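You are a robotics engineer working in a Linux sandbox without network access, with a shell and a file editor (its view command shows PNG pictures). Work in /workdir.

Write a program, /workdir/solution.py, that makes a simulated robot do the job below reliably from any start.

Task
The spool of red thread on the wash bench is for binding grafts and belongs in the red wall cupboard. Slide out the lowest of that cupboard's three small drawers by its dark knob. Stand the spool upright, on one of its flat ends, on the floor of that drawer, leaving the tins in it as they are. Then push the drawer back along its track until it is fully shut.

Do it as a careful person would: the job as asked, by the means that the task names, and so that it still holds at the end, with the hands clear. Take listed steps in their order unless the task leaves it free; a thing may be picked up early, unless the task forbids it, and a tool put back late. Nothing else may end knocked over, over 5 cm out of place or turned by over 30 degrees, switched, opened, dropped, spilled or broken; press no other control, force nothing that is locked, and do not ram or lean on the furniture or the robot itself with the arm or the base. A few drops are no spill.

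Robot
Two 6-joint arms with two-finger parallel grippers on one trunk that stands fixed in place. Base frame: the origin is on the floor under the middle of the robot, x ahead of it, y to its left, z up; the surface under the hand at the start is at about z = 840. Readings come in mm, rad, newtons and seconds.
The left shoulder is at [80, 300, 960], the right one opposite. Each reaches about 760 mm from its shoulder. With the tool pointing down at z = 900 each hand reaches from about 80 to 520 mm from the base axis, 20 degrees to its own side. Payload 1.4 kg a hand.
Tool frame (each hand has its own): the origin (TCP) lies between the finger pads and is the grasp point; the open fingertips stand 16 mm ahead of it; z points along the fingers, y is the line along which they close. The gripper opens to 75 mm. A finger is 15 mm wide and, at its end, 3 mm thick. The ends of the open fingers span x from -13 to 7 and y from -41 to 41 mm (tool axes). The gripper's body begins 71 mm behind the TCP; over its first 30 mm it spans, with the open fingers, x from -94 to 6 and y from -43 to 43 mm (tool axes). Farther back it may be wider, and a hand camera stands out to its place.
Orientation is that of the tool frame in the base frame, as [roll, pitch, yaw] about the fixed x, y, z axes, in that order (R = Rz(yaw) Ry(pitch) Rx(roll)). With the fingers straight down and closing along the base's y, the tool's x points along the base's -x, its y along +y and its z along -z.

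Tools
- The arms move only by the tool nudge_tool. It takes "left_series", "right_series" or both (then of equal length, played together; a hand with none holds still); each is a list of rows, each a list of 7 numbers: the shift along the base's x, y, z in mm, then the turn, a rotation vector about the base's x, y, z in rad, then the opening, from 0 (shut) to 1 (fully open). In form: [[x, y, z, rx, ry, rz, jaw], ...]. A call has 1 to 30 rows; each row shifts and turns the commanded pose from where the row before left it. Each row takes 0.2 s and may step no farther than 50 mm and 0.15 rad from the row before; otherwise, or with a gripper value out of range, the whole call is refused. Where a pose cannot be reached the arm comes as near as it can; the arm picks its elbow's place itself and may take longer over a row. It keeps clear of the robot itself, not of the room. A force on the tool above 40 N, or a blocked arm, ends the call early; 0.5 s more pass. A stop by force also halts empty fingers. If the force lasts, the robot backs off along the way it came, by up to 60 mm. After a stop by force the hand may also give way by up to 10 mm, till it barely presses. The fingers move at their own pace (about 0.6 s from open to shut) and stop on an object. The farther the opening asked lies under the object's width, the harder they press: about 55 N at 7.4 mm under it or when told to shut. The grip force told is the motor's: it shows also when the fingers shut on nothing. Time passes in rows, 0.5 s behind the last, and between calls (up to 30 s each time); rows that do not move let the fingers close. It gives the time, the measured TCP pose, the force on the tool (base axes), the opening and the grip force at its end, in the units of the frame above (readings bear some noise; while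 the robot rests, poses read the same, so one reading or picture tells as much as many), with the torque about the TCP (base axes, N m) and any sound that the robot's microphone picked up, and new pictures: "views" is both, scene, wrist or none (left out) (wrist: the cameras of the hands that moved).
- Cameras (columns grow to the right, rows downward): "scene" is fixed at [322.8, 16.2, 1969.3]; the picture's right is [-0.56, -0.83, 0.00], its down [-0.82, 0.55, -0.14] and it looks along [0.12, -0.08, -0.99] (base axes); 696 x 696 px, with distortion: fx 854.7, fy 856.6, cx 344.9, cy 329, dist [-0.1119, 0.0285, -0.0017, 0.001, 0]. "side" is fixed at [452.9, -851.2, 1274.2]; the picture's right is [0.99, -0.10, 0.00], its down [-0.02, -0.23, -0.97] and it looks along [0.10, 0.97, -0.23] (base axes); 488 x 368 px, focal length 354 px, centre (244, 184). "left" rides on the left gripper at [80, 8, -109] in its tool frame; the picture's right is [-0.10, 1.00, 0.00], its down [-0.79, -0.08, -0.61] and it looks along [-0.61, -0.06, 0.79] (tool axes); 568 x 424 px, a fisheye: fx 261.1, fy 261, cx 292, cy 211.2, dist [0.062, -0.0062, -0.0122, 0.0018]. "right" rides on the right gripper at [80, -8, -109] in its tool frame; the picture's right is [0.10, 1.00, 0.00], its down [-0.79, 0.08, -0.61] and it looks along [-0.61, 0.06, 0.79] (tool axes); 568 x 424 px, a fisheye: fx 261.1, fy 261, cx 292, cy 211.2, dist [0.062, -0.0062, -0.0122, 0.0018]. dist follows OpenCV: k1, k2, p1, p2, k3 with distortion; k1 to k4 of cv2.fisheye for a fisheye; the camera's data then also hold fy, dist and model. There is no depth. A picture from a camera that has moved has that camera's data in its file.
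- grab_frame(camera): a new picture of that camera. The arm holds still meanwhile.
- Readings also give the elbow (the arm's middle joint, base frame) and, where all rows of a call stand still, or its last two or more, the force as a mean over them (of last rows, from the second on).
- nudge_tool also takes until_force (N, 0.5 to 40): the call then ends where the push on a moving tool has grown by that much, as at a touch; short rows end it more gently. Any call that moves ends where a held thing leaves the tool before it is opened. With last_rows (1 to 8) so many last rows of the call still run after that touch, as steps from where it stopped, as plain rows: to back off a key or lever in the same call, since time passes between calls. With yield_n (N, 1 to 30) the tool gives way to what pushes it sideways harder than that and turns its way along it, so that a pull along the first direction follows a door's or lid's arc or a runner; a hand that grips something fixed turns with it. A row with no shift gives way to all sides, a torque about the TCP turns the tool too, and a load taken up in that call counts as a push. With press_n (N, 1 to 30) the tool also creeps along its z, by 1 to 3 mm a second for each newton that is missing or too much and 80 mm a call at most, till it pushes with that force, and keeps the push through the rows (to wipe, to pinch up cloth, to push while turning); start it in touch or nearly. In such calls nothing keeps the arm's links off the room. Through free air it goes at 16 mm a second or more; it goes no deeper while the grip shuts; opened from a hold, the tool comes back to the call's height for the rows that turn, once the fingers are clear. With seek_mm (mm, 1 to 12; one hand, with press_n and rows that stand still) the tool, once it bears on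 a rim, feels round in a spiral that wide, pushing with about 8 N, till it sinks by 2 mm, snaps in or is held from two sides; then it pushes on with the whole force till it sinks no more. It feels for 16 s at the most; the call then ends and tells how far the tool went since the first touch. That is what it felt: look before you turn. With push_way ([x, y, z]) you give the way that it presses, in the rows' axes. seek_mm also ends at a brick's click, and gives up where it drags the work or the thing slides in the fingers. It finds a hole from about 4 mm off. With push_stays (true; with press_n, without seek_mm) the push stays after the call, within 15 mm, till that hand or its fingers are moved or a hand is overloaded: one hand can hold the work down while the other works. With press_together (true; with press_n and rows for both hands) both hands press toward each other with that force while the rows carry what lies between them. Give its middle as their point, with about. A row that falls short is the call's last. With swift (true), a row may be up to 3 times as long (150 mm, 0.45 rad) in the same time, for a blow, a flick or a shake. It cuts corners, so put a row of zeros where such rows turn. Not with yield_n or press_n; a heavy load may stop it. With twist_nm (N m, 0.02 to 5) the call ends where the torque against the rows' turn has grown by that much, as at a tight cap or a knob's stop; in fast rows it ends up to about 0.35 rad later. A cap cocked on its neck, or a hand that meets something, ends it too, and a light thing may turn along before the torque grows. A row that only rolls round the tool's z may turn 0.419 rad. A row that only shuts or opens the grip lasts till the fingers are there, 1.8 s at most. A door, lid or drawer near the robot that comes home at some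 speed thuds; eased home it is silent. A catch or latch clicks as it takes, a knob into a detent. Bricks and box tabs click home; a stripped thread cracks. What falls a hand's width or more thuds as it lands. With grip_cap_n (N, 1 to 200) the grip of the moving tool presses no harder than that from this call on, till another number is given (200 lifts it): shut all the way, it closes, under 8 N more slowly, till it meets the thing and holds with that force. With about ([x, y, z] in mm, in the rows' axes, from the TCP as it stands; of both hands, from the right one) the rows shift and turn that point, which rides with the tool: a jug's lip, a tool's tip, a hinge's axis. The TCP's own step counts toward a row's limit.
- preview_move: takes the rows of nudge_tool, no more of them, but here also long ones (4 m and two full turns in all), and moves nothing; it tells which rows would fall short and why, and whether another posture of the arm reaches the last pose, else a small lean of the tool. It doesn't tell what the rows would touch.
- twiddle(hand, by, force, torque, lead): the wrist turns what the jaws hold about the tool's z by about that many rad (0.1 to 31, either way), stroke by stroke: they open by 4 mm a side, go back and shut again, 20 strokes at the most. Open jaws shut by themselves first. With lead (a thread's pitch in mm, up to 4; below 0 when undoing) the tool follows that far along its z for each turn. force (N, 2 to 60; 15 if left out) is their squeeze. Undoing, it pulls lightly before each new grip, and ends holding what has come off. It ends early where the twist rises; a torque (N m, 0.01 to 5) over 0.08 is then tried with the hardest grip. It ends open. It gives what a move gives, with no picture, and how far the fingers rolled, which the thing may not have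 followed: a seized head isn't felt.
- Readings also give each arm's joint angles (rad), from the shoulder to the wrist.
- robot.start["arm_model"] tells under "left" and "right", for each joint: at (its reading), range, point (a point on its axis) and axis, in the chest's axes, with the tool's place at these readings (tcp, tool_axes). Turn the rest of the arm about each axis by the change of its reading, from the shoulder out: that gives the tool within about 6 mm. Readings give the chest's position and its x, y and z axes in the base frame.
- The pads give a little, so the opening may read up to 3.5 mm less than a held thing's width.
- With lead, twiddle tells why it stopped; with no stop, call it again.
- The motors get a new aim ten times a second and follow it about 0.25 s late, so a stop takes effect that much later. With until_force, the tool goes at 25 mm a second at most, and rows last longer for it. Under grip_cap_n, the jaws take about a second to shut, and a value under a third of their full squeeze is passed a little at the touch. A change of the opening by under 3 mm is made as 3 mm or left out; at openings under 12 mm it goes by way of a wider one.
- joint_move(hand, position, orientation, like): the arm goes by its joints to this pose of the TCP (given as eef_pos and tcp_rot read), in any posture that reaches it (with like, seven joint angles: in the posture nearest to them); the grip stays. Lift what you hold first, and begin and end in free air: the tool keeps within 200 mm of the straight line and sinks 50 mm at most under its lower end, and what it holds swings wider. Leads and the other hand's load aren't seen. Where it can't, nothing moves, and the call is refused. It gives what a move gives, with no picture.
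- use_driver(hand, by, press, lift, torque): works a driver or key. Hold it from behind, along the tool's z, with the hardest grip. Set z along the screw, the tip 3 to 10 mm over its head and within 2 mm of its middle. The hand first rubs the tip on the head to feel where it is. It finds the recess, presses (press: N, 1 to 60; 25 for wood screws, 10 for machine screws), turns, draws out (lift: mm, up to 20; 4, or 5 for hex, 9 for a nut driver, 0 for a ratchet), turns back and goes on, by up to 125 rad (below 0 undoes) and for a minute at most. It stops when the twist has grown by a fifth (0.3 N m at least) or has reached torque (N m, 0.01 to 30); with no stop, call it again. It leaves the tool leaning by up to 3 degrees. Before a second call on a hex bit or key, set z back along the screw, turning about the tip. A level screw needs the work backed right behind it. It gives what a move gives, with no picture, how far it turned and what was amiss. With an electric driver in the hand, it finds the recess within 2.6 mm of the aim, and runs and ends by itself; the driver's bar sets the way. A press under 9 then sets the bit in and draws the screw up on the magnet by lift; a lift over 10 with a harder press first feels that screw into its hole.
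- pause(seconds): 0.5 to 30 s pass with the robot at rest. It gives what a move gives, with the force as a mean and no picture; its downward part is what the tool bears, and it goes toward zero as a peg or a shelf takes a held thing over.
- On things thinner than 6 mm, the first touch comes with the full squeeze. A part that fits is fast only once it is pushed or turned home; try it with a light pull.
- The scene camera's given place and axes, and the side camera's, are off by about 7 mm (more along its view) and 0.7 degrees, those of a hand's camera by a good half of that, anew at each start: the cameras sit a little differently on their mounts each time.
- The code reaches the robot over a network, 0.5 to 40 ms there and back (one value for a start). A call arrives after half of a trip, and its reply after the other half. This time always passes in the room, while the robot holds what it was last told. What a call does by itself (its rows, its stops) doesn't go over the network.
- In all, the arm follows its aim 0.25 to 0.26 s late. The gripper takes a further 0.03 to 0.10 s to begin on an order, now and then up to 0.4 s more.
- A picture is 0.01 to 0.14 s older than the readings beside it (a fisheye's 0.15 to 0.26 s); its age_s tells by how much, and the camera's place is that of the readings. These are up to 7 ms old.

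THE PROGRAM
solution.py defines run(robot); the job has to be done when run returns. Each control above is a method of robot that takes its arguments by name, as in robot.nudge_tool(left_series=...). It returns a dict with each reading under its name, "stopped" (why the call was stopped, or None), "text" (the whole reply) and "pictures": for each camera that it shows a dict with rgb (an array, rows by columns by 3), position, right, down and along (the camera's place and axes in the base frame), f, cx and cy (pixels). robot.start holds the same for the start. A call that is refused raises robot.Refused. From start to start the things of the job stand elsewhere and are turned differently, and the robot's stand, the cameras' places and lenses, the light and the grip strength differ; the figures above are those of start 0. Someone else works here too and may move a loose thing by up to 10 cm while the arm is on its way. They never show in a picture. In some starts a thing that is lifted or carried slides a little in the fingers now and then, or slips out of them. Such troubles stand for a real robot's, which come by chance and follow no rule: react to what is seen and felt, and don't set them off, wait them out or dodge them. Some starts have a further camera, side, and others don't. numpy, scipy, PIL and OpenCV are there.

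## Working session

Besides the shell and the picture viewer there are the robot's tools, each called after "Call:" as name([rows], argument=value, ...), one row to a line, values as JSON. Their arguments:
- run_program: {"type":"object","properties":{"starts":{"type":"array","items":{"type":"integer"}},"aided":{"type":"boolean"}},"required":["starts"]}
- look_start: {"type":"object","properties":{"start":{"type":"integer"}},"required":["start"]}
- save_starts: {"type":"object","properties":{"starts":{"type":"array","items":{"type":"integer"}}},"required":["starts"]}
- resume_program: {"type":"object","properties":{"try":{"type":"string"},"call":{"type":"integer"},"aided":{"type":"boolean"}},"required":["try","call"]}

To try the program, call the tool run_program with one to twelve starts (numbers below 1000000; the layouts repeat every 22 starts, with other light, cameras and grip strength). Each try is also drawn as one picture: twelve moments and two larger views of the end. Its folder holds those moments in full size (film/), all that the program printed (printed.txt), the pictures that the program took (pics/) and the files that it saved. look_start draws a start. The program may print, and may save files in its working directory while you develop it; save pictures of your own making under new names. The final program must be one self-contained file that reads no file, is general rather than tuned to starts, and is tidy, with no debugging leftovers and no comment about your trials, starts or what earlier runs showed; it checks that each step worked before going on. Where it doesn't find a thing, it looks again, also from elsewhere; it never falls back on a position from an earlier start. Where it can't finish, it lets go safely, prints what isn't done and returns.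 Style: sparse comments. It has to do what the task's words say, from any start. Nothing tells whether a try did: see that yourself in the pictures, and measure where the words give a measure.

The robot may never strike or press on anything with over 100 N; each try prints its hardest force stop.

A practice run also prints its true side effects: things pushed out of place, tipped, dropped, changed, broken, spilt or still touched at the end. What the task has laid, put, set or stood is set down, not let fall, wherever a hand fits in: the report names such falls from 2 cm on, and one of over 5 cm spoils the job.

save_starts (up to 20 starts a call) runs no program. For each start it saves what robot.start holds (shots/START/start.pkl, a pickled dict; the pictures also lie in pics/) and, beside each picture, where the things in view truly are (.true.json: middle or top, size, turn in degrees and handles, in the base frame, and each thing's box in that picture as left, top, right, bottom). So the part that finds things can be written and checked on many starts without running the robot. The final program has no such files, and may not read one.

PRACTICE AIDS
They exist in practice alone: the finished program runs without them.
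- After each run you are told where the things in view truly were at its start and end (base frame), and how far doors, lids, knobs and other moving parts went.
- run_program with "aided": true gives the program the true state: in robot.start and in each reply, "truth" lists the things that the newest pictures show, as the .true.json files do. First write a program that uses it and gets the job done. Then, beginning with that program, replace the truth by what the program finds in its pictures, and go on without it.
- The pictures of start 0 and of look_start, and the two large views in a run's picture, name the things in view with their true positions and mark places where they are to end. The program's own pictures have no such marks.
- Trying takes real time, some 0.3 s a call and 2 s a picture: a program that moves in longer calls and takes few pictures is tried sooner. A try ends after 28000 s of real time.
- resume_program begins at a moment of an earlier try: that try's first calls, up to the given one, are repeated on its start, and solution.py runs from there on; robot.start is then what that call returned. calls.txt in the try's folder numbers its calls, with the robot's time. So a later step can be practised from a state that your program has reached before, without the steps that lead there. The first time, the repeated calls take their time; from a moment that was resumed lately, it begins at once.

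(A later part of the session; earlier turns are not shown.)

Call:
run_program(starts=[5033,5034,5035,5036,5037,5038,5039,5040,5041,5042,5043])

```text
start 5033: the program ran to its end; ended at 184 s after 122 calls; force stops 0; side effects: none; picture: runs/039_start5033/film.png
truly, at the start (base frame, mm): grafting drawer middle [742.0, 20.0, 1158.0], slid to 0.0 (shut 0.0, open 158.0); thread spool middle [750.0, -241.0, 862.0], turned -160.0 degrees; soap tablet middle [583.0, -305.0, 849.0], turned -78.0 degrees; soap tablet middle [583.0, -250.0, 849.0], turned -90.0 degrees; well pump switch middle [526.0, 375.0, 752.0], turned to -30.0 degrees (shut -30.0, open 30.0); soap tablet middle [653.0, -305.0, 849.0], turned -54.0 degrees; priming cock middle [565.0, 482.0, 830.0], turned to -0.0 degrees (shut 0.0, open 90.0); soap tablet middle [653.0, -250.0, 849.0], turned -66.0 degrees; peg drawer middle [573.0, -406.0, 702.0], slid to 0.0 (shut 0.0, open 360.0); dish cloth middle [490.0, -566.0, 841.0], its own corners [[358.0, -494.0, 841.0], [359.0, -498.0, 843.0], [619.0, -498.0, 843.0], [620.0, -497.0, 841.0]], 53% lying open; pot of basil middle [760.0, -471.0, 965.0], turned -90.0 degrees; hand pump lever middle [220.0, 686.0, 993.0], turned to -0.0 degrees (shut 0.0, open 35.0)
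truly, at the end (base frame, mm): grafting drawer middle [742.0, 20.0, 1158.0], slid to -0.0 (shut 0.0, open 158.0); thread spool middle [775.0, -75.0, 1161.0], turned -144.0 degrees; soap tablet middle [583.0, -305.0, 849.0], turned -78.0 degrees; soap tablet middle [583.0, -250.0, 849.0], turned -90.0 degrees; dish cloth middle [490.0, -566.0, 841.0], its own corners [[358.0, -494.0, 841.0], [359.0, -498.0, 843.0], [619.0, -498.0, 843.0], [620.0, -497.0, 841.0]], 53% lying open; soap tablet middle [653.0, -305.0, 849.0], turned -54.0 degrees; soap tablet middle [653.0, -250.0, 849.0], turned -66.0 degrees; peg drawer middle [573.0, -406.0, 702.0], slid to 0.0 (shut 0.0, open 360.0); well pump switch middle [526.0, 375.0, 752.0], turned to -30.0 degrees (shut -30.0, open 30.0); plant tag drawer middle [742.0, 20.0, 1247.0], slid to 0.0 (shut 0.0, open 158.0); pot of basil middle [760.0, -471.0, 965.0], turned -90.0 degrees; priming cock middle [565.0, 482.0, 830.0], turned to -0.0 degrees (shut 0.0, open 90.0)
truly, parts that move: grafting drawer slides from 0 (shut) to 158 (open) mm: 0 at the start, 0 to 158.4 on the way, -0 at the end; well pump switch turns from -30 (shut) to 30 (open) degrees: -30 at the start, -30 to -30 on the way, -30 at the end; priming cock turns from 0 (shut) to 90 (open) degrees: -0 at the start, -0 to -0 on the way, -0 at the end; peg drawer slides from 0 (shut) to 360 (open) mm: 0 at the start, 0 to 0 on the way, 0 at the end; hand pump lever turns from 0 (shut) to 35 (open) degrees: -0 at the start, -0 to -0 on the way, -0 at the end; plant tag drawer slides from 0 (shut) to 158 (open) mm: 0 at the start, 0 to 0 on the way, 0 at the end; raffia drawer slides from 0 (shut) to 158 (open) mm: 0 at the start, 0 to 0 on the way, 0 at the end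; button drawer slides from 0 (shut) to 115 (open) mm: 0 at the start, 0 to 0 on the way, 0 at the end
Done: the spool stands in the drawer, and that is shut.

start 5034: the program ran to its end; ended at 182 s after 115 calls; force stops 1, the hardest at 47 N; side effects: none; picture: runs/039_start5034/film.png
truly, at the start (base frame, mm): grafting drawer middle [742.0, -30.0, 1158.0], slid to 0.0 (shut 0.0, open 158.0); thread spool middle [657.0, -292.0, 862.0], turned 124.0 degrees; soap tablet middle [440.0, -334.0, 849.0], turned -90.0 degrees; soap tablet middle [440.0, -389.0, 849.0], turned -78.0 degrees; soap tablet middle [510.0, -334.0, 849.0], turned -66.0 degrees; soap tablet middle [510.0, -389.0, 849.0], turned -54.0 degrees; well pump switch middle [526.0, 325.0, 752.0], turned to -30.0 degrees (shut -30.0, open 30.0); priming cock middle [565.0, 432.0, 830.0], turned to -0.0 degrees (shut 0.0, open 90.0); peg drawer middle [573.0, -456.0, 702.0], slid to 0.0 (shut 0.0, open 360.0); dish cloth middle [490.0, -616.0, 841.0], its own corners [[358.0, -544.0, 841.0], [359.0, -548.0, 843.0], [619.0, -548.0, 843.0], [620.0, -547.0, 841.0]], 53% lying open; hand pump lever middle [220.0, 636.0, 993.0], turned to -0.0 degrees (shut 0.0, open 35.0); pot of basil middle [760.0, -521.0, 965.0], turned -90.0 degrees; suction valve middle [385.0, 600.0, 580.0], turned to 90.0 degrees (shut 0.0, open 90.0)
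truly, at the end (base frame, mm): grafting drawer middle [742.0, -30.0, 1158.0], slid to -0.0 (shut 0.0, open 158.0); thread spool middle [771.0, -125.0, 1161.0], turned 135.0 degrees; soap tablet middle [440.0, -334.0, 849.0], turned -90.0 degrees; soap tablet middle [440.0, -389.0, 849.0], turned -78.0 degrees; soap tablet middle [510.0, -334.0, 849.0], turned -66.0 degrees; soap tablet middle [510.0, -389.0, 849.0], turned -54.0 degrees; dish cloth middle [490.0, -616.0, 841.0], its own corners [[358.0, -544.0, 841.0], [359.0, -548.0, 843.0], [619.0, -548.0, 843.0], [620.0, -547.0, 841.0]], 53% lying open; peg drawer middle [573.0, -456.0, 702.0], slid to 0.0 (shut 0.0, open 360.0); well pump switch middle [526.0, 325.0, 752.0], turned to -30.0 degrees (shut -30.0, open 30.0); priming cock middle [565.0, 432.0, 830.0], turned to -0.0 degrees (shut 0.0, open 90.0); pot of basil middle [760.0, -521.0, 965.0], turned -90.0 degrees; plant tag drawer middle [742.0, -30.0, 1247.0], slid to 0.0 (shut 0.0, open 158.0)
truly, parts that move: grafting drawer slides from 0 (shut) to 158 (open) mm: 0 at the start, 0 to 158.4 on the way, -0 at the end; well pump switch turns from -30 (shut) to 30 (open) degrees: -30 at the start, -30 to -30 on the way, -30 at the end; priming cock turns from 0 (shut) to 90 (open) degrees: -0 at the start, -0 to -0 on the way, -0 at the end; peg drawer slides from 0 (shut) to 360 (open) mm: 0 at the start, 0 to 0 on the way, 0 at the end; hand pump lever turns from 0 (shut) to 35 (open) degrees: -0 at the start, -0 to -0 on the way, -0 at the end; suction valve turns from 0 (shut) to 90 (open) degrees: 90 at the start, 90 to 90 on the way, 90 at the end; plant tag drawer slides from 0 (shut) to 158 (open) mm: 0 at the start, 0 to 0 on the way, 0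 at the end; raffia drawer slides from 0 (shut) to 158 (open) mm: 0 at the start, 0 to 0 on the way, 0 at the end
Not done: the drawer is not shut (stopped in row 1 (left hand): the force on the tool passed its limit at 47 N (the readings are from after the stop); the commanded pose is now the measured one)

start 5035: the program ran to its end; ended at 190 s after 124 calls; force stops 0; side effects: none; picture: runs/039_start5035/film.png
truly, at the start (base frame, mm): grafting drawer middle [742.0, 20.0, 1158.0], slid to 0.0 (shut 0.0, open 158.0); thread spool middle [760.0, -250.0, 862.0], turned -118.0 degrees; well pump switch middle [526.0, 375.0, 752.0], turned to -30.0 degrees (shut -30.0, open 30.0); soap tablet middle [606.0, -305.0, 849.0], turned -78.0 degrees; soap tablet middle [606.0, -250.0, 849.0], turned -90.0 degrees; priming cock middle [565.0, 482.0, 830.0], turned to -0.0 degrees (shut 0.0, open 90.0); peg drawer middle [573.0, -406.0, 702.0], slid to 0.0 (shut 0.0, open 360.0); soap tablet middle [676.0, -305.0, 849.0], turned -54.0 degrees; dish cloth middle [490.0, -566.0, 841.0], its own corners [[358.0, -494.0, 841.0], [359.0, -498.0, 843.0], [619.0, -498.0, 843.0], [620.0, -497.0, 841.0]], 53% lying open; soap tablet middle [676.0, -250.0, 849.0], turned -66.0 degrees; pot of basil middle [760.0, -471.0, 965.0], turned -90.0 degrees; hand pump lever middle [220.0, 686.0, 993.0], turned to -0.0 degrees (shut 0.0, open 35.0)
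truly, at the end (base frame, mm): grafting drawer middle [742.0, 20.0, 1158.0], slid to -0.0 (shut 0.0, open 158.0); thread spool middle [778.0, -80.0, 1161.0], turned -114.0 degrees; soap tablet middle [606.0, -305.0, 849.0], turned -78.0 degrees; soap tablet middle [606.0, -250.0, 849.0], turned -90.0 degrees; dish cloth middle [490.0, -566.0, 841.0], its own corners [[358.0, -494.0, 841.0], [359.0, -498.0, 843.0], [619.0, -498.0, 843.0], [620.0, -497.0, 841.0]], 53% lying open; soap tablet middle [676.0, -305.0, 849.0], turned -54.0 degrees; soap tablet middle [676.0, -250.0, 849.0], turned -66.0 degrees; peg drawer middle [573.0, -406.0, 702.0], slid to 0.0 (shut 0.0, open 360.0); well pump switch middle [526.0, 375.0, 752.0], turned to -30.0 degrees (shut -30.0, open 30.0); priming cock middle [565.0, 482.0, 830.0], turned to -0.0 degrees (shut 0.0, open 90.0); plant tag drawer middle [742.0, 20.0, 1247.0], slid to 0.0 (shut 0.0, open 158.0); pot of basil middle [760.0, -471.0, 965.0], turned -90.0 degrees
truly, parts that move: grafting drawer slides from 0 (shut) to 158 (open) mm: 0 at the start, 0 to 158.4 on the way, -0 at the end; well pump switch turns from -30 (shut) to 30 (open) degrees: -30 at the start, -30 to -30 on the way, -30 at the end; priming cock turns from 0 (shut) to 90 (open) degrees: -0 at the start, -0 to -0 on the way, -0 at the end; peg drawer slides from 0 (shut) to 360 (open) mm: 0 at the start, 0 to 0 on the way, 0 at the end; hand pump lever turns from 0 (shut) to 35 (open) degrees: -0 at the start, -0 to -0 on the way, -0 at the end; plant tag drawer slides from 0 (shut) to 158 (open) mm: 0 at the start, 0 to 0 on the way, 0 at the end; raffia drawer slides from 0 (shut) to 158 (open) mm: 0 at the start, 0 to 0 on the way, 0 at the end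; button drawer slides from 0 (shut) to 115 (open) mm: 0 at the start, 0 to 0 on the way, 0 at the end
Done: the spool stands in the drawer, and that is shut.

start 5036: the program ran to its end; ended at 168 s after 107 calls; force stops 0; side effects: none; picture: runs/039_start5036/film.png
truly, at the start (base frame, mm): grafting drawer middle [692.0, 20.0, 1158.0], slid to 0.0 (shut 0.0, open 158.0); thread spool middle [713.0, -324.0, 862.0], turned 89.0 degrees; soap tablet middle [390.0, -353.0, 849.0], turned -90.0 degrees; soap tablet middle [460.0, -353.0, 849.0], turned -66.0 degrees; soap tablet middle [390.0, -408.0, 849.0], turned -78.0 degrees; soap tablet middle [460.0, -408.0, 849.0], turned -54.0 degrees; well pump switch middle [476.0, 375.0, 752.0], turned to -30.0 degrees (shut -30.0, open 30.0); priming cock middle [515.0, 482.0, 830.0], turned to -0.0 degrees (shut 0.0, open 90.0); peg drawer middle [523.0, -406.0, 702.0], slid to 0.0 (shut 0.0, open 360.0); dish cloth middle [440.0, -566.0, 841.0], its own corners [[308.0, -494.0, 841.0], [309.0, -498.0, 843.0], [569.0, -498.0, 843.0], [570.0, -497.0, 841.0]], 53% lying open; pot of basil middle [710.0, -471.0, 965.0], turned -90.0 degrees
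truly, at the end (base frame, mm): grafting drawer middle [692.0, 20.0, 1158.0], slid to 0.0 (shut 0.0, open 158.0); thread spool middle [722.0, -74.0, 1161.0], turned 90.0 degrees; soap tablet middle [390.0, -353.0, 849.0], turned -90.0 degrees; soap tablet middle [460.0, -353.0, 849.0], turned -66.0 degrees; soap tablet middle [390.0, -408.0, 849.0], turned -78.0 degrees; soap tablet middle [460.0, -408.0, 849.0], turned -54.0 degrees; dish cloth middle [440.0, -566.0, 841.0], its own corners [[308.0, -494.0, 841.0], [309.0, -498.0, 843.0], [569.0, -498.0, 843.0], [570.0, -497.0, 841.0]], 53% lying open; peg drawer middle [523.0, -406.0, 702.0], slid to 0.0 (shut 0.0, open 360.0); pot of basil middle [710.0, -471.0, 965.0], turned -90.0 degrees; plant tag drawer middle [692.0, 20.0, 1247.0], slid to 0.0 (shut 0.0, open 158.0); well pump switch middle [476.0, 375.0, 752.0], turned to -30.0 degrees (shut -30.0, open 30.0); priming cock middle [515.0, 482.0, 830.0], turned to -0.0 degrees (shut 0.0, open 90.0); button drawer middle [736.0, -283.0, 1276.0], slid to 0.0 (shut 0.0, open 115.0); elastic drawer middle [736.0, -398.0, 1276.0], slid to 0.0 (shut 0.0, open 115.0); raffia drawer middle [692.0, 20.0, 1335.0], slid to 0.0 (shut 0.0, open 158.0)
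truly, parts that move: grafting drawer slides from 0 (shut) to 158 (open) mm: 0 at the start, 0 to 158.4 on the way, 0 at the end; well pump switch turns from -30 (shut) to 30 (open) degrees: -30 at the start, -30 to -30 on the way, -30 at the end; priming cock turns from 0 (shut) to 90 (open) degrees: -0 at the start, -0 to -0 on the way, -0 at the end; peg drawer slides from 0 (shut) to 360 (open) mm: 0 at the start, 0 to 0 on the way, 0 at the end; plant tag drawer slides from 0 (shut) to 158 (open) mm: 0 at the start, 0 to 0 on the way, 0 at the end; raffia drawer slides from 0 (shut) to 158 (open) mm: 0 at the start, 0 to 0 on the way, 0 at the end; button drawer slides from 0 (shut) to 115 (open) mm: 0 at the start, 0 to 0 on the way, 0 at the end; elastic drawer slides from 0 (shut) to 115 (open) mm: 0 at the start, 0 to 0 on the way, 0 at the end
Done: the spool stands in the drawer, and that is shut.

start 5037: the program ran to its end; ended at 181 s after 118 calls; force stops 0; side effects: none; picture: runs/039_start5037/film.png
truly, at the start (base frame, mm): grafting drawer middle [692.0, -30.0, 1158.0], slid to 0.0 (shut 0.0, open 158.0); thread spool middle [578.0, -300.0, 862.0], turned -176.0 degrees; soap tablet middle [445.0, -300.0, 849.0], turned -90.0 degrees; soap tablet middle [445.0, -355.0, 849.0], turned -78.0 degrees; soap tablet middle [515.0, -300.0, 849.0], turned -66.0 degrees; soap tablet middle [515.0, -355.0, 849.0], turned -54.0 degrees; well pump switch middle [476.0, 325.0, 752.0], turned to -30.0 degrees (shut -30.0, open 30.0); priming cock middle [515.0, 432.0, 830.0], turned to -0.0 degrees (shut 0.0, open 90.0); peg drawer middle [523.0, -456.0, 702.0], slid to 0.0 (shut 0.0, open 360.0); dish cloth middle [440.0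, -616.0, 841.0], its own corners [[308.0, -544.0, 841.0], [309.0, -548.0, 843.0], [569.0, -548.0, 843.0], [570.0, -547.0, 841.0]], 53% lying open; pot of basil middle [710.0, -521.0, 965.0], turned -90.0 degrees; hand pump lever middle [170.0, 636.0, 993.0], turned to -0.0 degrees (shut 0.0, open 35.0); suction valve middle [335.0, 600.0, 580.0], turned to 90.0 degrees (shut 0.0, open 90.0)
truly, at the end (base frame, mm): grafting drawer middle [692.0, -30.0, 1158.0], slid to 0.0 (shut 0.0, open 158.0); thread spool middle [723.0, -123.0, 1161.0], turned 167.0 degrees; soap tablet middle [445.0, -355.0, 849.0], turned -78.0 degrees; soap tablet middle [445.0, -300.0, 849.0], turned -90.0 degrees; soap tablet middle [515.0, -355.0, 849.0], turned -54.0 degrees; soap tablet middle [515.0, -300.0, 849.0], turned -66.0 degrees; dish cloth middle [440.0, -616.0, 841.0], its own corners [[308.0, -544.0, 841.0], [309.0, -548.0, 843.0], [569.0, -548.0, 843.0], [570.0, -547.0, 841.0]], 53% lying open; peg drawer middle [523.0, -456.0, 702.0], slid to 0.0 (shut 0.0, open 360.0); priming cock middle [515.0, 432.0, 830.0], turned to -0.0 degrees (shut 0.0, open 90.0); well pump switch middle [476.0, 325.0, 752.0], turned to -30.0 degrees (shut -30.0, open 30.0); pot of basil middle [710.0, -521.0, 965.0], turned -90.0 degrees; button drawer middle [736.0, -333.0, 1276.0], slid to 0.0 (shut 0.0, open 115.0); plant tag drawer middle [692.0, -30.0, 1247.0], slid to 0.0 (shut 0.0, open 158.0); elastic drawer middle [736.0, -448.0, 1276.0], slid to 0.0 (shut 0.0, open 115.0)
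truly, parts that move: grafting drawer slides from 0 (shut) to 158 (open) mm: 0 at the start, 0 to 158.4 on the way, 0 at the end; well pump switch turns from -30 (shut) to 30 (open) degrees: -30 at the start, -30 to -30 on the way, -30 at the end; priming cock turns from 0 (shut) to 90 (open) degrees: -0 at the start, -0 to -0 on the way, -0 at the end; peg drawer slides from 0 (shut) to 360 (open) mm: 0 at the start, 0 to 0 on the way, 0 at the end; hand pump lever turns from 0 (shut) to 35 (open) degrees: -0 at the start, -0 to -0 on the way, -0 at the end; suction valve turns from 0 (shut) to 90 (open) degrees: 90 at the start, 90 to 90 on the way, 90 at the end; plant tag drawer slides from 0 (shut) to 158 (open) mm: 0 at the start, 0 to 0 on the way, 0 at the end; button drawer slides from 0 (shut) to 115 (open) mm: 0 at the start, 0 to 0 on the way, 0 at the end
Done: the spool stands in the drawer, and that is shut.

start 5038: the program ran to its end; ended at 174 s after 113 calls; force stops 0; side effects: none; picture: runs/039_start5038/film.png
truly, at the start (base frame, mm): grafting drawer middle [692.0, -30.0, 1158.0], slid to 0.0 (shut 0.0, open 158.0); thread spool middle [549.0, -297.0, 862.0], turned 16.0 degrees; soap tablet middle [393.0, -300.0, 849.0], turned -66.0 degrees; soap tablet middle [393.0, -355.0, 849.0], turned -54.0 degrees; soap tablet middle [323.0, -300.0, 849.0], turned -90.0 degrees; soap tablet middle [323.0, -355.0, 849.0], turned -78.0 degrees; well pump switch middle [476.0, 325.0, 752.0], turned to -30.0 degrees (shut -30.0, open 30.0); priming cock middle [515.0, 432.0, 830.0], turned to -0.0 degrees (shut 0.0, open 90.0); peg drawer middle [523.0, -456.0, 702.0], slid to 0.0 (shut 0.0, open 360.0); dish cloth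 middle [440.0, -616.0, 841.0], its own corners [[308.0, -544.0, 841.0], [309.0, -548.0, 843.0], [569.0, -548.0, 843.0], [570.0, -547.0, 841.0]], 53% lying open; pot of basil middle [710.0, -521.0, 965.0], turned -90.0 degrees; hand pump lever middle [170.0, 636.0, 993.0], turned to -0.0 degrees (shut 0.0, open 35.0); suction valve middle [335.0, 600.0, 580.0], turned to 90.0 degrees (shut 0.0, open 90.0)
truly, at the end (base frame, mm): grafting drawer middle [692.0, -30.0, 1158.0], slid to -0.0 (shut 0.0, open 158.0); thread spool middle [714.0, -125.0, 1161.0], turned 13.0 degrees; soap tablet middle [393.0, -355.0, 849.0], turned -54.0 degrees; soap tablet middle [393.0, -300.0, 849.0], turned -66.0 degrees; soap tablet middle [323.0, -355.0, 849.0], turned -78.0 degrees; soap tablet middle [323.0, -300.0, 849.0], turned -90.0 degrees; dish cloth middle [440.0, -616.0, 841.0], its own corners [[308.0, -544.0, 841.0], [309.0, -548.0, 843.0], [569.0, -548.0, 843.0], [570.0, -547.0, 841.0]], 53% lying open; priming cock middle [515.0, 432.0, 830.0], turned to -0.0 degrees (shut 0.0, open 90.0); well pump switch middle [476.0, 325.0, 752.0], turned to -30.0 degrees (shut -30.0, open 30.0); peg drawer middle [523.0, -456.0, 702.0], slid to 0.0 (shut 0.0, open 360.0); pot of basil middle [710.0, -521.0, 965.0], turned -90.0 degrees; button drawer middle [736.0, -333.0, 1276.0], slid to 0.0 (shut 0.0, open 115.0); plant tag drawer middle [692.0, -30.0, 1247.0], slid to 0.0 (shut 0.0, open 158.0); elastic drawer middle [736.0, -448.0, 1276.0], slid to 0.0 (shut 0.0, open 115.0)
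truly, parts that move: grafting drawer slides from 0 (shut) to 158 (open) mm: 0 at the start, 0 to 158.4 on the way, -0 at the end; well pump switch turns from -30 (shut) to 30 (open) degrees: -30 at the start, -30 to -30 on the way, -30 at the end; priming cock turns from 0 (shut) to 90 (open) degrees: -0 at the start, -0 to -0 on the way, -0 at the end; peg drawer slides from 0 (shut) to 360 (open) mm: 0 at the start, 0 to 0 on the way, 0 at the end; hand pump lever turns from 0 (shut) to 35 (open) degrees: -0 at the start, -0 to -0 on the way, -0 at the end; suction valve turns from 0 (shut) to 90 (open) degrees: 90 at the start, 90 to 90 on the way, 90 at the end; plant tag drawer slides from 0 (shut) to 158 (open) mm: 0 at the start, 0 to 0 on the way, 0 at the end; button drawer slides from 0 (shut) to 115 (open) mm: 0 at the start, 0 to 0 on the way, 0 at the end
Done: the spool stands in the drawer, and that is shut.

start 5039: the program ran to its end; ended at 170 s after 110 calls; force stops 0; side effects: none; picture: runs/039_start5039/film.png
truly, at the start (base frame, mm): grafting drawer middle [692.0, 20.0, 1158.0], slid to 0.0 (shut 0.0, open 158.0); thread spool middle [658.0, -311.0, 862.0], turned -152.0 degrees; soap tablet middle [390.0, -317.0, 849.0], turned -90.0 degrees; soap tablet middle [460.0, -317.0, 849.0], turned -66.0 degrees; soap tablet middle [390.0, -372.0, 849.0], turned -78.0 degrees; soap tablet middle [460.0, -372.0, 849.0], turned -54.0 degrees; well pump switch middle [476.0, 375.0, 752.0], turned to -30.0 degrees (shut -30.0, open 30.0); priming cock middle [515.0, 482.0, 830.0], turned to -0.0 degrees (shut 0.0, open 90.0); peg drawer middle [523.0, -406.0, 702.0], slid to 0.0 (shut 0.0, open 360.0); dish cloth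 middle [440.0, -566.0, 841.0], its own corners [[308.0, -494.0, 841.0], [309.0, -498.0, 843.0], [569.0, -498.0, 843.0], [570.0, -497.0, 841.0]], 53% lying open; pot of basil middle [710.0, -471.0, 965.0], turned -90.0 degrees
truly, at the end (base frame, mm): grafting drawer middle [692.0, 20.0, 1158.0], slid to -0.0 (shut 0.0, open 158.0); thread spool middle [711.0, -77.0, 1161.0], turned -152.0 degrees; soap tablet middle [390.0, -317.0, 849.0], turned -90.0 degrees; soap tablet middle [390.0, -372.0, 849.0], turned -78.0 degrees; soap tablet middle [460.0, -317.0, 849.0], turned -66.0 degrees; soap tablet middle [460.0, -372.0, 849.0], turned -54.0 degrees; dish cloth middle [440.0, -566.0, 841.0], its own corners [[308.0, -494.0, 841.0], [309.0, -498.0, 843.0], [569.0, -498.0, 843.0], [570.0, -497.0, 841.0]], 53% lying open; pot of basil middle [710.0, -471.0, 965.0], turned -90.0 degrees; plant tag drawer middle [692.0, 20.0, 1247.0], slid to 0.0 (shut 0.0, open 158.0); well pump switch middle [476.0, 375.0, 752.0], turned to -30.0 degrees (shut -30.0, open 30.0); priming cock middle [515.0, 482.0, 830.0], turned to -0.0 degrees (shut 0.0, open 90.0); button drawer middle [736.0, -283.0, 1276.0], slid to 0.0 (shut 0.0, open 115.0); elastic drawer middle [736.0, -398.0, 1276.0], slid to 0.0 (shut 0.0, open 115.0); raffia drawer middle [692.0, 20.0, 1335.0], slid to 0.0 (shut 0.0, open 158.0)
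truly, parts that move: grafting drawer slides from 0 (shut) to 158 (open) mm: 0 at the start, 0 to 158.4 on the way, -0 at the end; well pump switch turns from -30 (shut) to 30 (open) degrees: -30 at the start, -30 to -30 on the way, -30 at the end; priming cock turns from 0 (shut) to 90 (open) degrees: -0 at the start, -0 to -0 on the way, -0 at the end; peg drawer slides from 0 (shut) to 360 (open) mm: 0 at the start, 0 to 0 on the way, 0 at the end; plant tag drawer slides from 0 (shut) to 158 (open) mm: 0 at the start, 0 to 0 on the way, 0 at the end; raffia drawer slides from 0 (shut) to 158 (open) mm: 0 at the start, 0 to 0 on the way, 0 at the end; button drawer slides from 0 (shut) to 115 (open) mm: 0 at the start, 0 to 0 on the way, 0 at the end; elastic drawer slides from 0 (shut) to 115 (open) mm: 0 at the start, 0 to 0 on the way, 0 at the end
Done: the spool stands in the drawer, and that is shut.

start 5040: the program ran to its end; ended at 168 s after 104 calls; force stops 0; side effects: none; picture: runs/039_start5040/film.png
truly, at the start (base frame, mm): grafting drawer middle [692.0, 20.0, 1158.0], slid to 0.0 (shut 0.0, open 158.0); thread spool middle [645.0, -303.0, 862.0], turned -150.0 degrees; soap tablet middle [435.0, -305.0, 849.0], turned -78.0 degrees; soap tablet middle [435.0, -250.0, 849.0], turned -90.0 degrees; soap tablet middle [505.0, -305.0, 849.0], turned -54.0 degrees; soap tablet middle [505.0, -250.0, 849.0], turned -66.0 degrees; well pump switch middle [476.0, 375.0, 752.0], turned to -30.0 degrees (shut -30.0, open 30.0); priming cock middle [515.0, 482.0, 830.0], turned to -0.0 degrees (shut 0.0, open 90.0); peg drawer middle [523.0, -406.0, 702.0], slid to 0.0 (shut 0.0, open 360.0); dish cloth middle [440.0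, -566.0, 841.0], its own corners [[308.0, -494.0, 841.0], [309.0, -498.0, 843.0], [569.0, -498.0, 843.0], [570.0, -497.0, 841.0]], 53% lying open; pot of basil middle [710.0, -471.0, 965.0], turned -90.0 degrees
truly, at the end (base frame, mm): grafting drawer middle [692.0, 20.0, 1158.0], slid to -0.0 (shut 0.0, open 158.0); thread spool middle [718.0, -75.0, 1161.0], turned -176.0 degrees; soap tablet middle [435.0, -305.0, 849.0], turned -78.0 degrees; soap tablet middle [435.0, -250.0, 849.0], turned -90.0 degrees; soap tablet middle [505.0, -305.0, 849.0], turned -54.0 degrees; soap tablet middle [505.0, -250.0, 849.0], turned -66.0 degrees; dish cloth middle [440.0, -566.0, 841.0], its own corners [[308.0, -494.0, 841.0], [309.0, -498.0, 843.0], [569.0, -498.0, 843.0], [570.0, -497.0, 841.0]], 53% lying open; peg drawer middle [523.0, -406.0, 702.0], slid to 0.0 (shut 0.0, open 360.0); pot of basil middle [710.0, -471.0, 965.0], turned -90.0 degrees; plant tag drawer middle [692.0, 20.0, 1247.0], slid to 0.0 (shut 0.0, open 158.0); well pump switch middle [476.0, 375.0, 752.0], turned to -30.0 degrees (shut -30.0, open 30.0); button drawer middle [736.0, -283.0, 1276.0], slid to 0.0 (shut 0.0, open 115.0); elastic drawer middle [736.0, -398.0, 1276.0], slid to 0.0 (shut 0.0, open 115.0); raffia drawer middle [692.0, 20.0, 1335.0], slid to 0.0 (shut 0.0, open 158.0); thimble drawer middle [736.0, -513.0, 1276.0], slid to 0.0 (shut 0.0, open 115.0)
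truly, parts that move: grafting drawer slides from 0 (shut) to 158 (open) mm: 0 at the start, 0 to 158.4 on the way, -0 at the end; well pump switch turns from -30 (shut) to 30 (open) degrees: -30 at the start, -30 to -30 on the way, -30 at the end; priming cock turns from 0 (shut) to 90 (open) degrees: -0 at the start, -0 to -0 on the way, -0 at the end; peg drawer slides from 0 (shut) to 360 (open) mm: 0 at the start, 0 to 0 on the way, 0 at the end; plant tag drawer slides from 0 (shut) to 158 (open) mm: 0 at the start, 0 to 0 on the way, 0 at the end; raffia drawer slides from 0 (shut) to 158 (open) mm: 0 at the start, 0 to 0 on the way, 0 at the end; button drawer slides from 0 (shut) to 115 (open) mm: 0 at the start, 0 to 0 on the way, 0 at the end; elastic drawer slides from 0 (shut) to 115 (open) mm: 0 at the start, 0 to 0 on the way, 0 at the end
Done: the spool stands in the drawer, and that is shut.

start 5041: the program ran to its end; ended at 167 s after 105 calls; force stops 0; side effects: none; picture: runs/039_start5041/film.png
truly, at the start (base frame, mm): grafting drawer middle [692.0, 20.0, 1158.0], slid to 0.0 (shut 0.0, open 158.0); thread spool middle [590.0, -206.0, 862.0], turned -168.0 degrees; soap tablet middle [390.0, -274.0, 849.0], turned -78.0 degrees; soap tablet middle [460.0, -274.0, 849.0], turned -54.0 degrees; soap tablet middle [390.0, -219.0, 849.0], turned -90.0 degrees; soap tablet middle [460.0, -219.0, 849.0], turned -66.0 degrees; well pump switch middle [476.0, 375.0, 752.0], turned to -30.0 degrees (shut -30.0, open 30.0); priming cock middle [515.0, 482.0, 830.0], turned to -0.0 degrees (shut 0.0, open 90.0); peg drawer middle [523.0, -406.0, 702.0], slid to 0.0 (shut 0.0, open 360.0); dish cloth middle [440.0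, -566.0, 841.0], its own corners [[308.0, -494.0, 841.0], [309.0, -498.0, 843.0], [569.0, -498.0, 843.0], [570.0, -497.0, 841.0]], 53% lying open; pot of basil middle [710.0, -471.0, 965.0], turned -90.0 degrees
truly, at the end (base frame, mm): grafting drawer middle [692.0, 20.0, 1158.0], slid to -0.0 (shut 0.0, open 158.0); thread spool middle [726.0, -73.0, 1161.0], turned -175.0 degrees; soap tablet middle [390.0, -274.0, 849.0], turned -78.0 degrees; soap tablet middle [460.0, -274.0, 849.0], turned -54.0 degrees; soap tablet middle [390.0, -219.0, 849.0], turned -90.0 degrees; soap tablet middle [460.0, -219.0, 849.0], turned -66.0 degrees; dish cloth middle [440.0, -566.0, 841.0], its own corners [[308.0, -494.0, 841.0], [309.0, -498.0, 843.0], [569.0, -498.0, 843.0], [570.0, -497.0, 841.0]], 53% lying open; peg drawer middle [523.0, -406.0, 702.0], slid to 0.0 (shut 0.0, open 360.0); pot of basil middle [710.0, -471.0, 965.0], turned -90.0 degrees; plant tag drawer middle [692.0, 20.0, 1247.0], slid to 0.0 (shut 0.0, open 158.0); priming cock middle [515.0, 482.0, 830.0], turned to -0.0 degrees (shut 0.0, open 90.0); button drawer middle [736.0, -283.0, 1276.0], slid to 0.0 (shut 0.0, open 115.0); elastic drawer middle [736.0, -398.0, 1276.0], slid to 0.0 (shut 0.0, open 115.0); raffia drawer middle [692.0, 20.0, 1335.0], slid to 0.0 (shut 0.0, open 158.0); thimble drawer middle [736.0, -513.0, 1276.0], slid to 0.0 (shut 0.0, open 115.0)
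truly, parts that move: grafting drawer slides from 0 (shut) to 158 (open) mm: 0 at the start, 0 to 158.4 on the way, -0 at the end; well pump switch turns from -30 (shut) to 30 (open) degrees: -30 at the start, -30 to -30 on the way, -30 at the end; priming cock turns from 0 (shut) to 90 (open) degrees: -0 at the start, -0 to -0 on the way, -0 at the end; peg drawer slides from 0 (shut) to 360 (open) mm: 0 at the start, 0 to 0 on the way, 0 at the end; plant tag drawer slides from 0 (shut) to 158 (open) mm: 0 at the start, 0 to 0 on the way, 0 at the end; raffia drawer slides from 0 (shut) to 158 (open) mm: 0 at the start, 0 to 0 on the way, 0 at the end; button drawer slides from 0 (shut) to 115 (open) mm: 0 at the start, 0 to 0 on the way, 0 at the end; elastic drawer slides from 0 (shut) to 115 (open) mm: 0 at the start, 0 to 0 on the way, 0 at the end
Done: the spool stands in the drawer, and that is shut.

start 5042: the program ran to its end; ended at 189 s after 126 calls; force stops 0; side effects: none; picture: runs/039_start5042/film.png
truly, at the start (base frame, mm): grafting drawer middle [692.0, 20.0, 1158.0], slid to 0.0 (shut 0.0, open 158.0); thread spool middle [679.0, -305.0, 862.0], turned -140.0 degrees; soap tablet middle [420.0, -305.0, 849.0], turned -78.0 degrees; soap tablet middle [420.0, -250.0, 849.0], turned -90.0 degrees; soap tablet middle [490.0, -305.0, 849.0], turned -54.0 degrees; soap tablet middle [490.0, -250.0, 849.0], turned -66.0 degrees; well pump switch middle [476.0, 375.0, 752.0], turned to -30.0 degrees (shut -30.0, open 30.0); priming cock middle [515.0, 482.0, 830.0], turned to -0.0 degrees (shut 0.0, open 90.0); peg drawer middle [523.0, -406.0, 702.0], slid to 0.0 (shut 0.0, open 360.0); dish cloth middle [440.0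, -566.0, 841.0], its own corners [[308.0, -494.0, 841.0], [309.0, -498.0, 843.0], [569.0, -498.0, 843.0], [570.0, -497.0, 841.0]], 53% lying open; pot of basil middle [710.0, -471.0, 965.0], turned -90.0 degrees
truly, at the end (base frame, mm): grafting drawer middle [692.0, 20.0, 1158.0], slid to -0.0 (shut 0.0, open 158.0); thread spool middle [717.0, -76.0, 1161.0], turned -110.0 degrees; soap tablet middle [420.0, -305.0, 849.0], turned -78.0 degrees; soap tablet middle [420.0, -250.0, 849.0], turned -90.0 degrees; soap tablet middle [490.0, -305.0, 849.0], turned -54.0 degrees; soap tablet middle [490.0, -250.0, 849.0], turned -66.0 degrees; dish cloth middle [440.0, -566.0, 841.0], its own corners [[308.0, -494.0, 841.0], [309.0, -498.0, 843.0], [569.0, -498.0, 843.0], [570.0, -497.0, 841.0]], 53% lying open; peg drawer middle [523.0, -406.0, 702.0], slid to 0.0 (shut 0.0, open 360.0); pot of basil middle [712.0, -477.0, 970.0], turned -90.0 degrees; plant tag drawer middle [692.0, 20.0, 1247.0], slid to 0.0 (shut 0.0, open 158.0); well pump switch middle [476.0, 375.0, 752.0], turned to -30.0 degrees (shut -30.0, open 30.0); priming cock middle [515.0, 482.0, 830.0], turned to -0.0 degrees (shut 0.0, open 90.0); button drawer middle [736.0, -283.0, 1276.0], slid to 0.0 (shut 0.0, open 115.0); elastic drawer middle [736.0, -398.0, 1276.0], slid to 0.0 (shut 0.0, open 115.0); raffia drawer middle [692.0, 20.0, 1335.0], slid to 0.0 (shut 0.0, open 158.0); thimble drawer middle [736.0, -513.0, 1276.0], slid to 0.0 (shut 0.0, open 115.0)
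truly, parts that move: grafting drawer slides from 0 (shut) to 158 (open) mm: 0 at the start, 0 to 158.4 on the way, -0 at the end; well pump switch turns from -30 (shut) to 30 (open) degrees: -30 at the start, -30 to -30 on the way, -30 at the end; priming cock turns from 0 (shut) to 90 (open) degrees: -0 at the start, -0 to -0 on the way, -0 at the end; peg drawer slides from 0 (shut) to 360 (open) mm: 0 at the start, 0 to 0 on the way, 0 at the end; plant tag drawer slides from 0 (shut) to 158 (open) mm: 0 at the start, 0 to 0 on the way, 0 at the end; raffia drawer slides from 0 (shut) to 158 (open) mm: 0 at the start, 0 to 0 on the way, 0 at the end; button drawer slides from 0 (shut) to 115 (open) mm: 0 at the start, 0 to 0 on the way, 0 at the end; elastic drawer slides from 0 (shut) to 115 (open) mm: 0 at the start, 0 to 0 on the way, 0 at the end
Done: the spool stands in the drawer, and that is shut.

start 5043: the program ran to its end; ended at 165 s after 103 calls; force stops 0; side effects: none; picture: runs/039_start5043/film.png
truly, at the start (base frame, mm): grafting drawer middle [692.0, 20.0, 1158.0], slid to 0.0 (shut 0.0, open 158.0); thread spool middle [536.0, -266.0, 862.0], turned 137.0 degrees; soap tablet middle [424.0, -305.0, 849.0], turned -54.0 degrees; soap tablet middle [354.0, -305.0, 849.0], turned -78.0 degrees; soap tablet middle [424.0, -250.0, 849.0], turned -66.0 degrees; soap tablet middle [354.0, -250.0, 849.0], turned -90.0 degrees; well pump switch middle [476.0, 375.0, 752.0], turned to -30.0 degrees (shut -30.0, open 30.0); priming cock middle [515.0, 482.0, 830.0], turned to -0.0 degrees (shut 0.0, open 90.0); peg drawer middle [523.0, -406.0, 702.0], slid to 0.0 (shut 0.0, open 360.0); dish cloth middle [440.0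, -566.0, 841.0], its own corners [[308.0, -494.0, 841.0], [309.0, -498.0, 843.0], [569.0, -498.0, 843.0], [570.0, -497.0, 841.0]], 53% lying open; pot of basil middle [710.0, -471.0, 965.0], turned -90.0 degrees
truly, at the end (base frame, mm): grafting drawer middle [692.0, 20.0, 1158.0], slid to -0.0 (shut 0.0, open 158.0); thread spool middle [722.0, -76.0, 1161.0], turned 144.0 degrees; soap tablet middle [424.0, -305.0, 849.0], turned -54.0 degrees; soap tablet middle [354.0, -305.0, 849.0], turned -78.0 degrees; soap tablet middle [424.0, -250.0, 849.0], turned -66.0 degrees; soap tablet middle [354.0, -250.0, 849.0], turned -90.0 degrees; dish cloth middle [440.0, -566.0, 841.0], its own corners [[308.0, -494.0, 841.0], [309.0, -498.0, 843.0], [569.0, -498.0, 843.0], [570.0, -497.0, 841.0]], 53% lying open; peg drawer middle [523.0, -406.0, 702.0], slid to 0.0 (shut 0.0, open 360.0); pot of basil middle [710.0, -471.0, 965.0], turned -90.0 degrees; plant tag drawer middle [692.0, 20.0, 1247.0], slid to 0.0 (shut 0.0, open 158.0); well pump switch middle [476.0, 375.0, 752.0], turned to -30.0 degrees (shut -30.0, open 30.0); priming cock middle [515.0, 482.0, 830.0], turned to -0.0 degrees (shut 0.0, open 90.0); button drawer middle [736.0, -283.0, 1276.0], slid to 0.0 (shut 0.0, open 115.0); elastic drawer middle [736.0, -398.0, 1276.0], slid to 0.0 (shut 0.0, open 115.0); raffia drawer middle [692.0, 20.0, 1335.0], slid to 0.0 (shut 0.0, open 158.0)
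truly, parts that move: grafting drawer slides from 0 (shut) to 158 (open) mm: 0 at the start, 0 to 158.4 on the way, -0 at the end; well pump switch turns from -30 (shut) to 30 (open) degrees: -30 at the start, -30 to -30 on the way, -30 at the end; priming cock turns from 0 (shut) to 90 (open) degrees: -0 at the start, -0 to -0 on the way, -0 at the end; peg drawer slides from 0 (shut) to 360 (open) mm: 0 at the start, 0 to 0 on the way, 0 at the end; plant tag drawer slides from 0 (shut) to 158 (open) mm: 0 at the start, 0 to 0 on the way, 0 at the end; raffia drawer slides from 0 (shut) to 158 (open) mm: 0 at the start, 0 to 0 on the way, 0 at the end; button drawer slides from 0 (shut) to 115 (open) mm: 0 at the start, 0 to 0 on the way, 0 at the end; elastic drawer slides from 0 (shut) to 115 (open) mm: 0 at the start, 0 to 0 on the way, 0 at the end
Done: the spool stands in the drawer, and that is shut.
```

```bash
cd /workdir
tail -n 18 runs/039_start5034/calls.txt | awk '{printf "%s:%s:%s  ",$1,$2,substr($4,1,1)}'; echo; ls runs/039_start5042/pics | grep png | tr '\n' ' '; echo; ls runs/039_start5042/film | tr '\n' ' '
cat > solution.py <<'E'
def run(robot):
    s = robot.start
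    print("start", s.get("left_eef_pos"), s.get("left_tcp_rot"), s.get("left_contact_force"), s.get("left_finger_gap"), s.get("stopped"))
    print(s.get("left_joint angles"), s.get("text", "")[:200])
E
```

```text
98:142.8:g  99:144.7:n  100:145.6:n  101:147.3:n  102:153.0:n  103:155.7:n  104:157.7:n  105:159.6:n  106:161.5:n  107:163.4:n  108:165.3:n  109:167.2:n  110:168.2:n  111:172.1:n  112:175.4:n  113:176.9:n  114:177.7:n  115:182.0:n  
000_left.png 000_right.png 000_scene.png 000_side.png 004_scene.png 006_left.png 009_left.png 012_left.png 034_left.png 037_scene.png 040_right.png 042_right.png 045_right.png 047_right.png 051_right.png 053_right.png 056_right.png 064_right.png 072_right.png 077_right.png 080_right.png 086_right.png 091_right.png 094_right.png 096_right.png 127_scene.png 129_left.png 131_left.png 150_left.png 
00_0s.png 01_16s.png 02_28s.png 03_46s.png 04_59s.png 05_79s.png 06_89s.png 07_111s.png 08_131s.png 09_150s.png 10_168s.png 11_189s.png 
```

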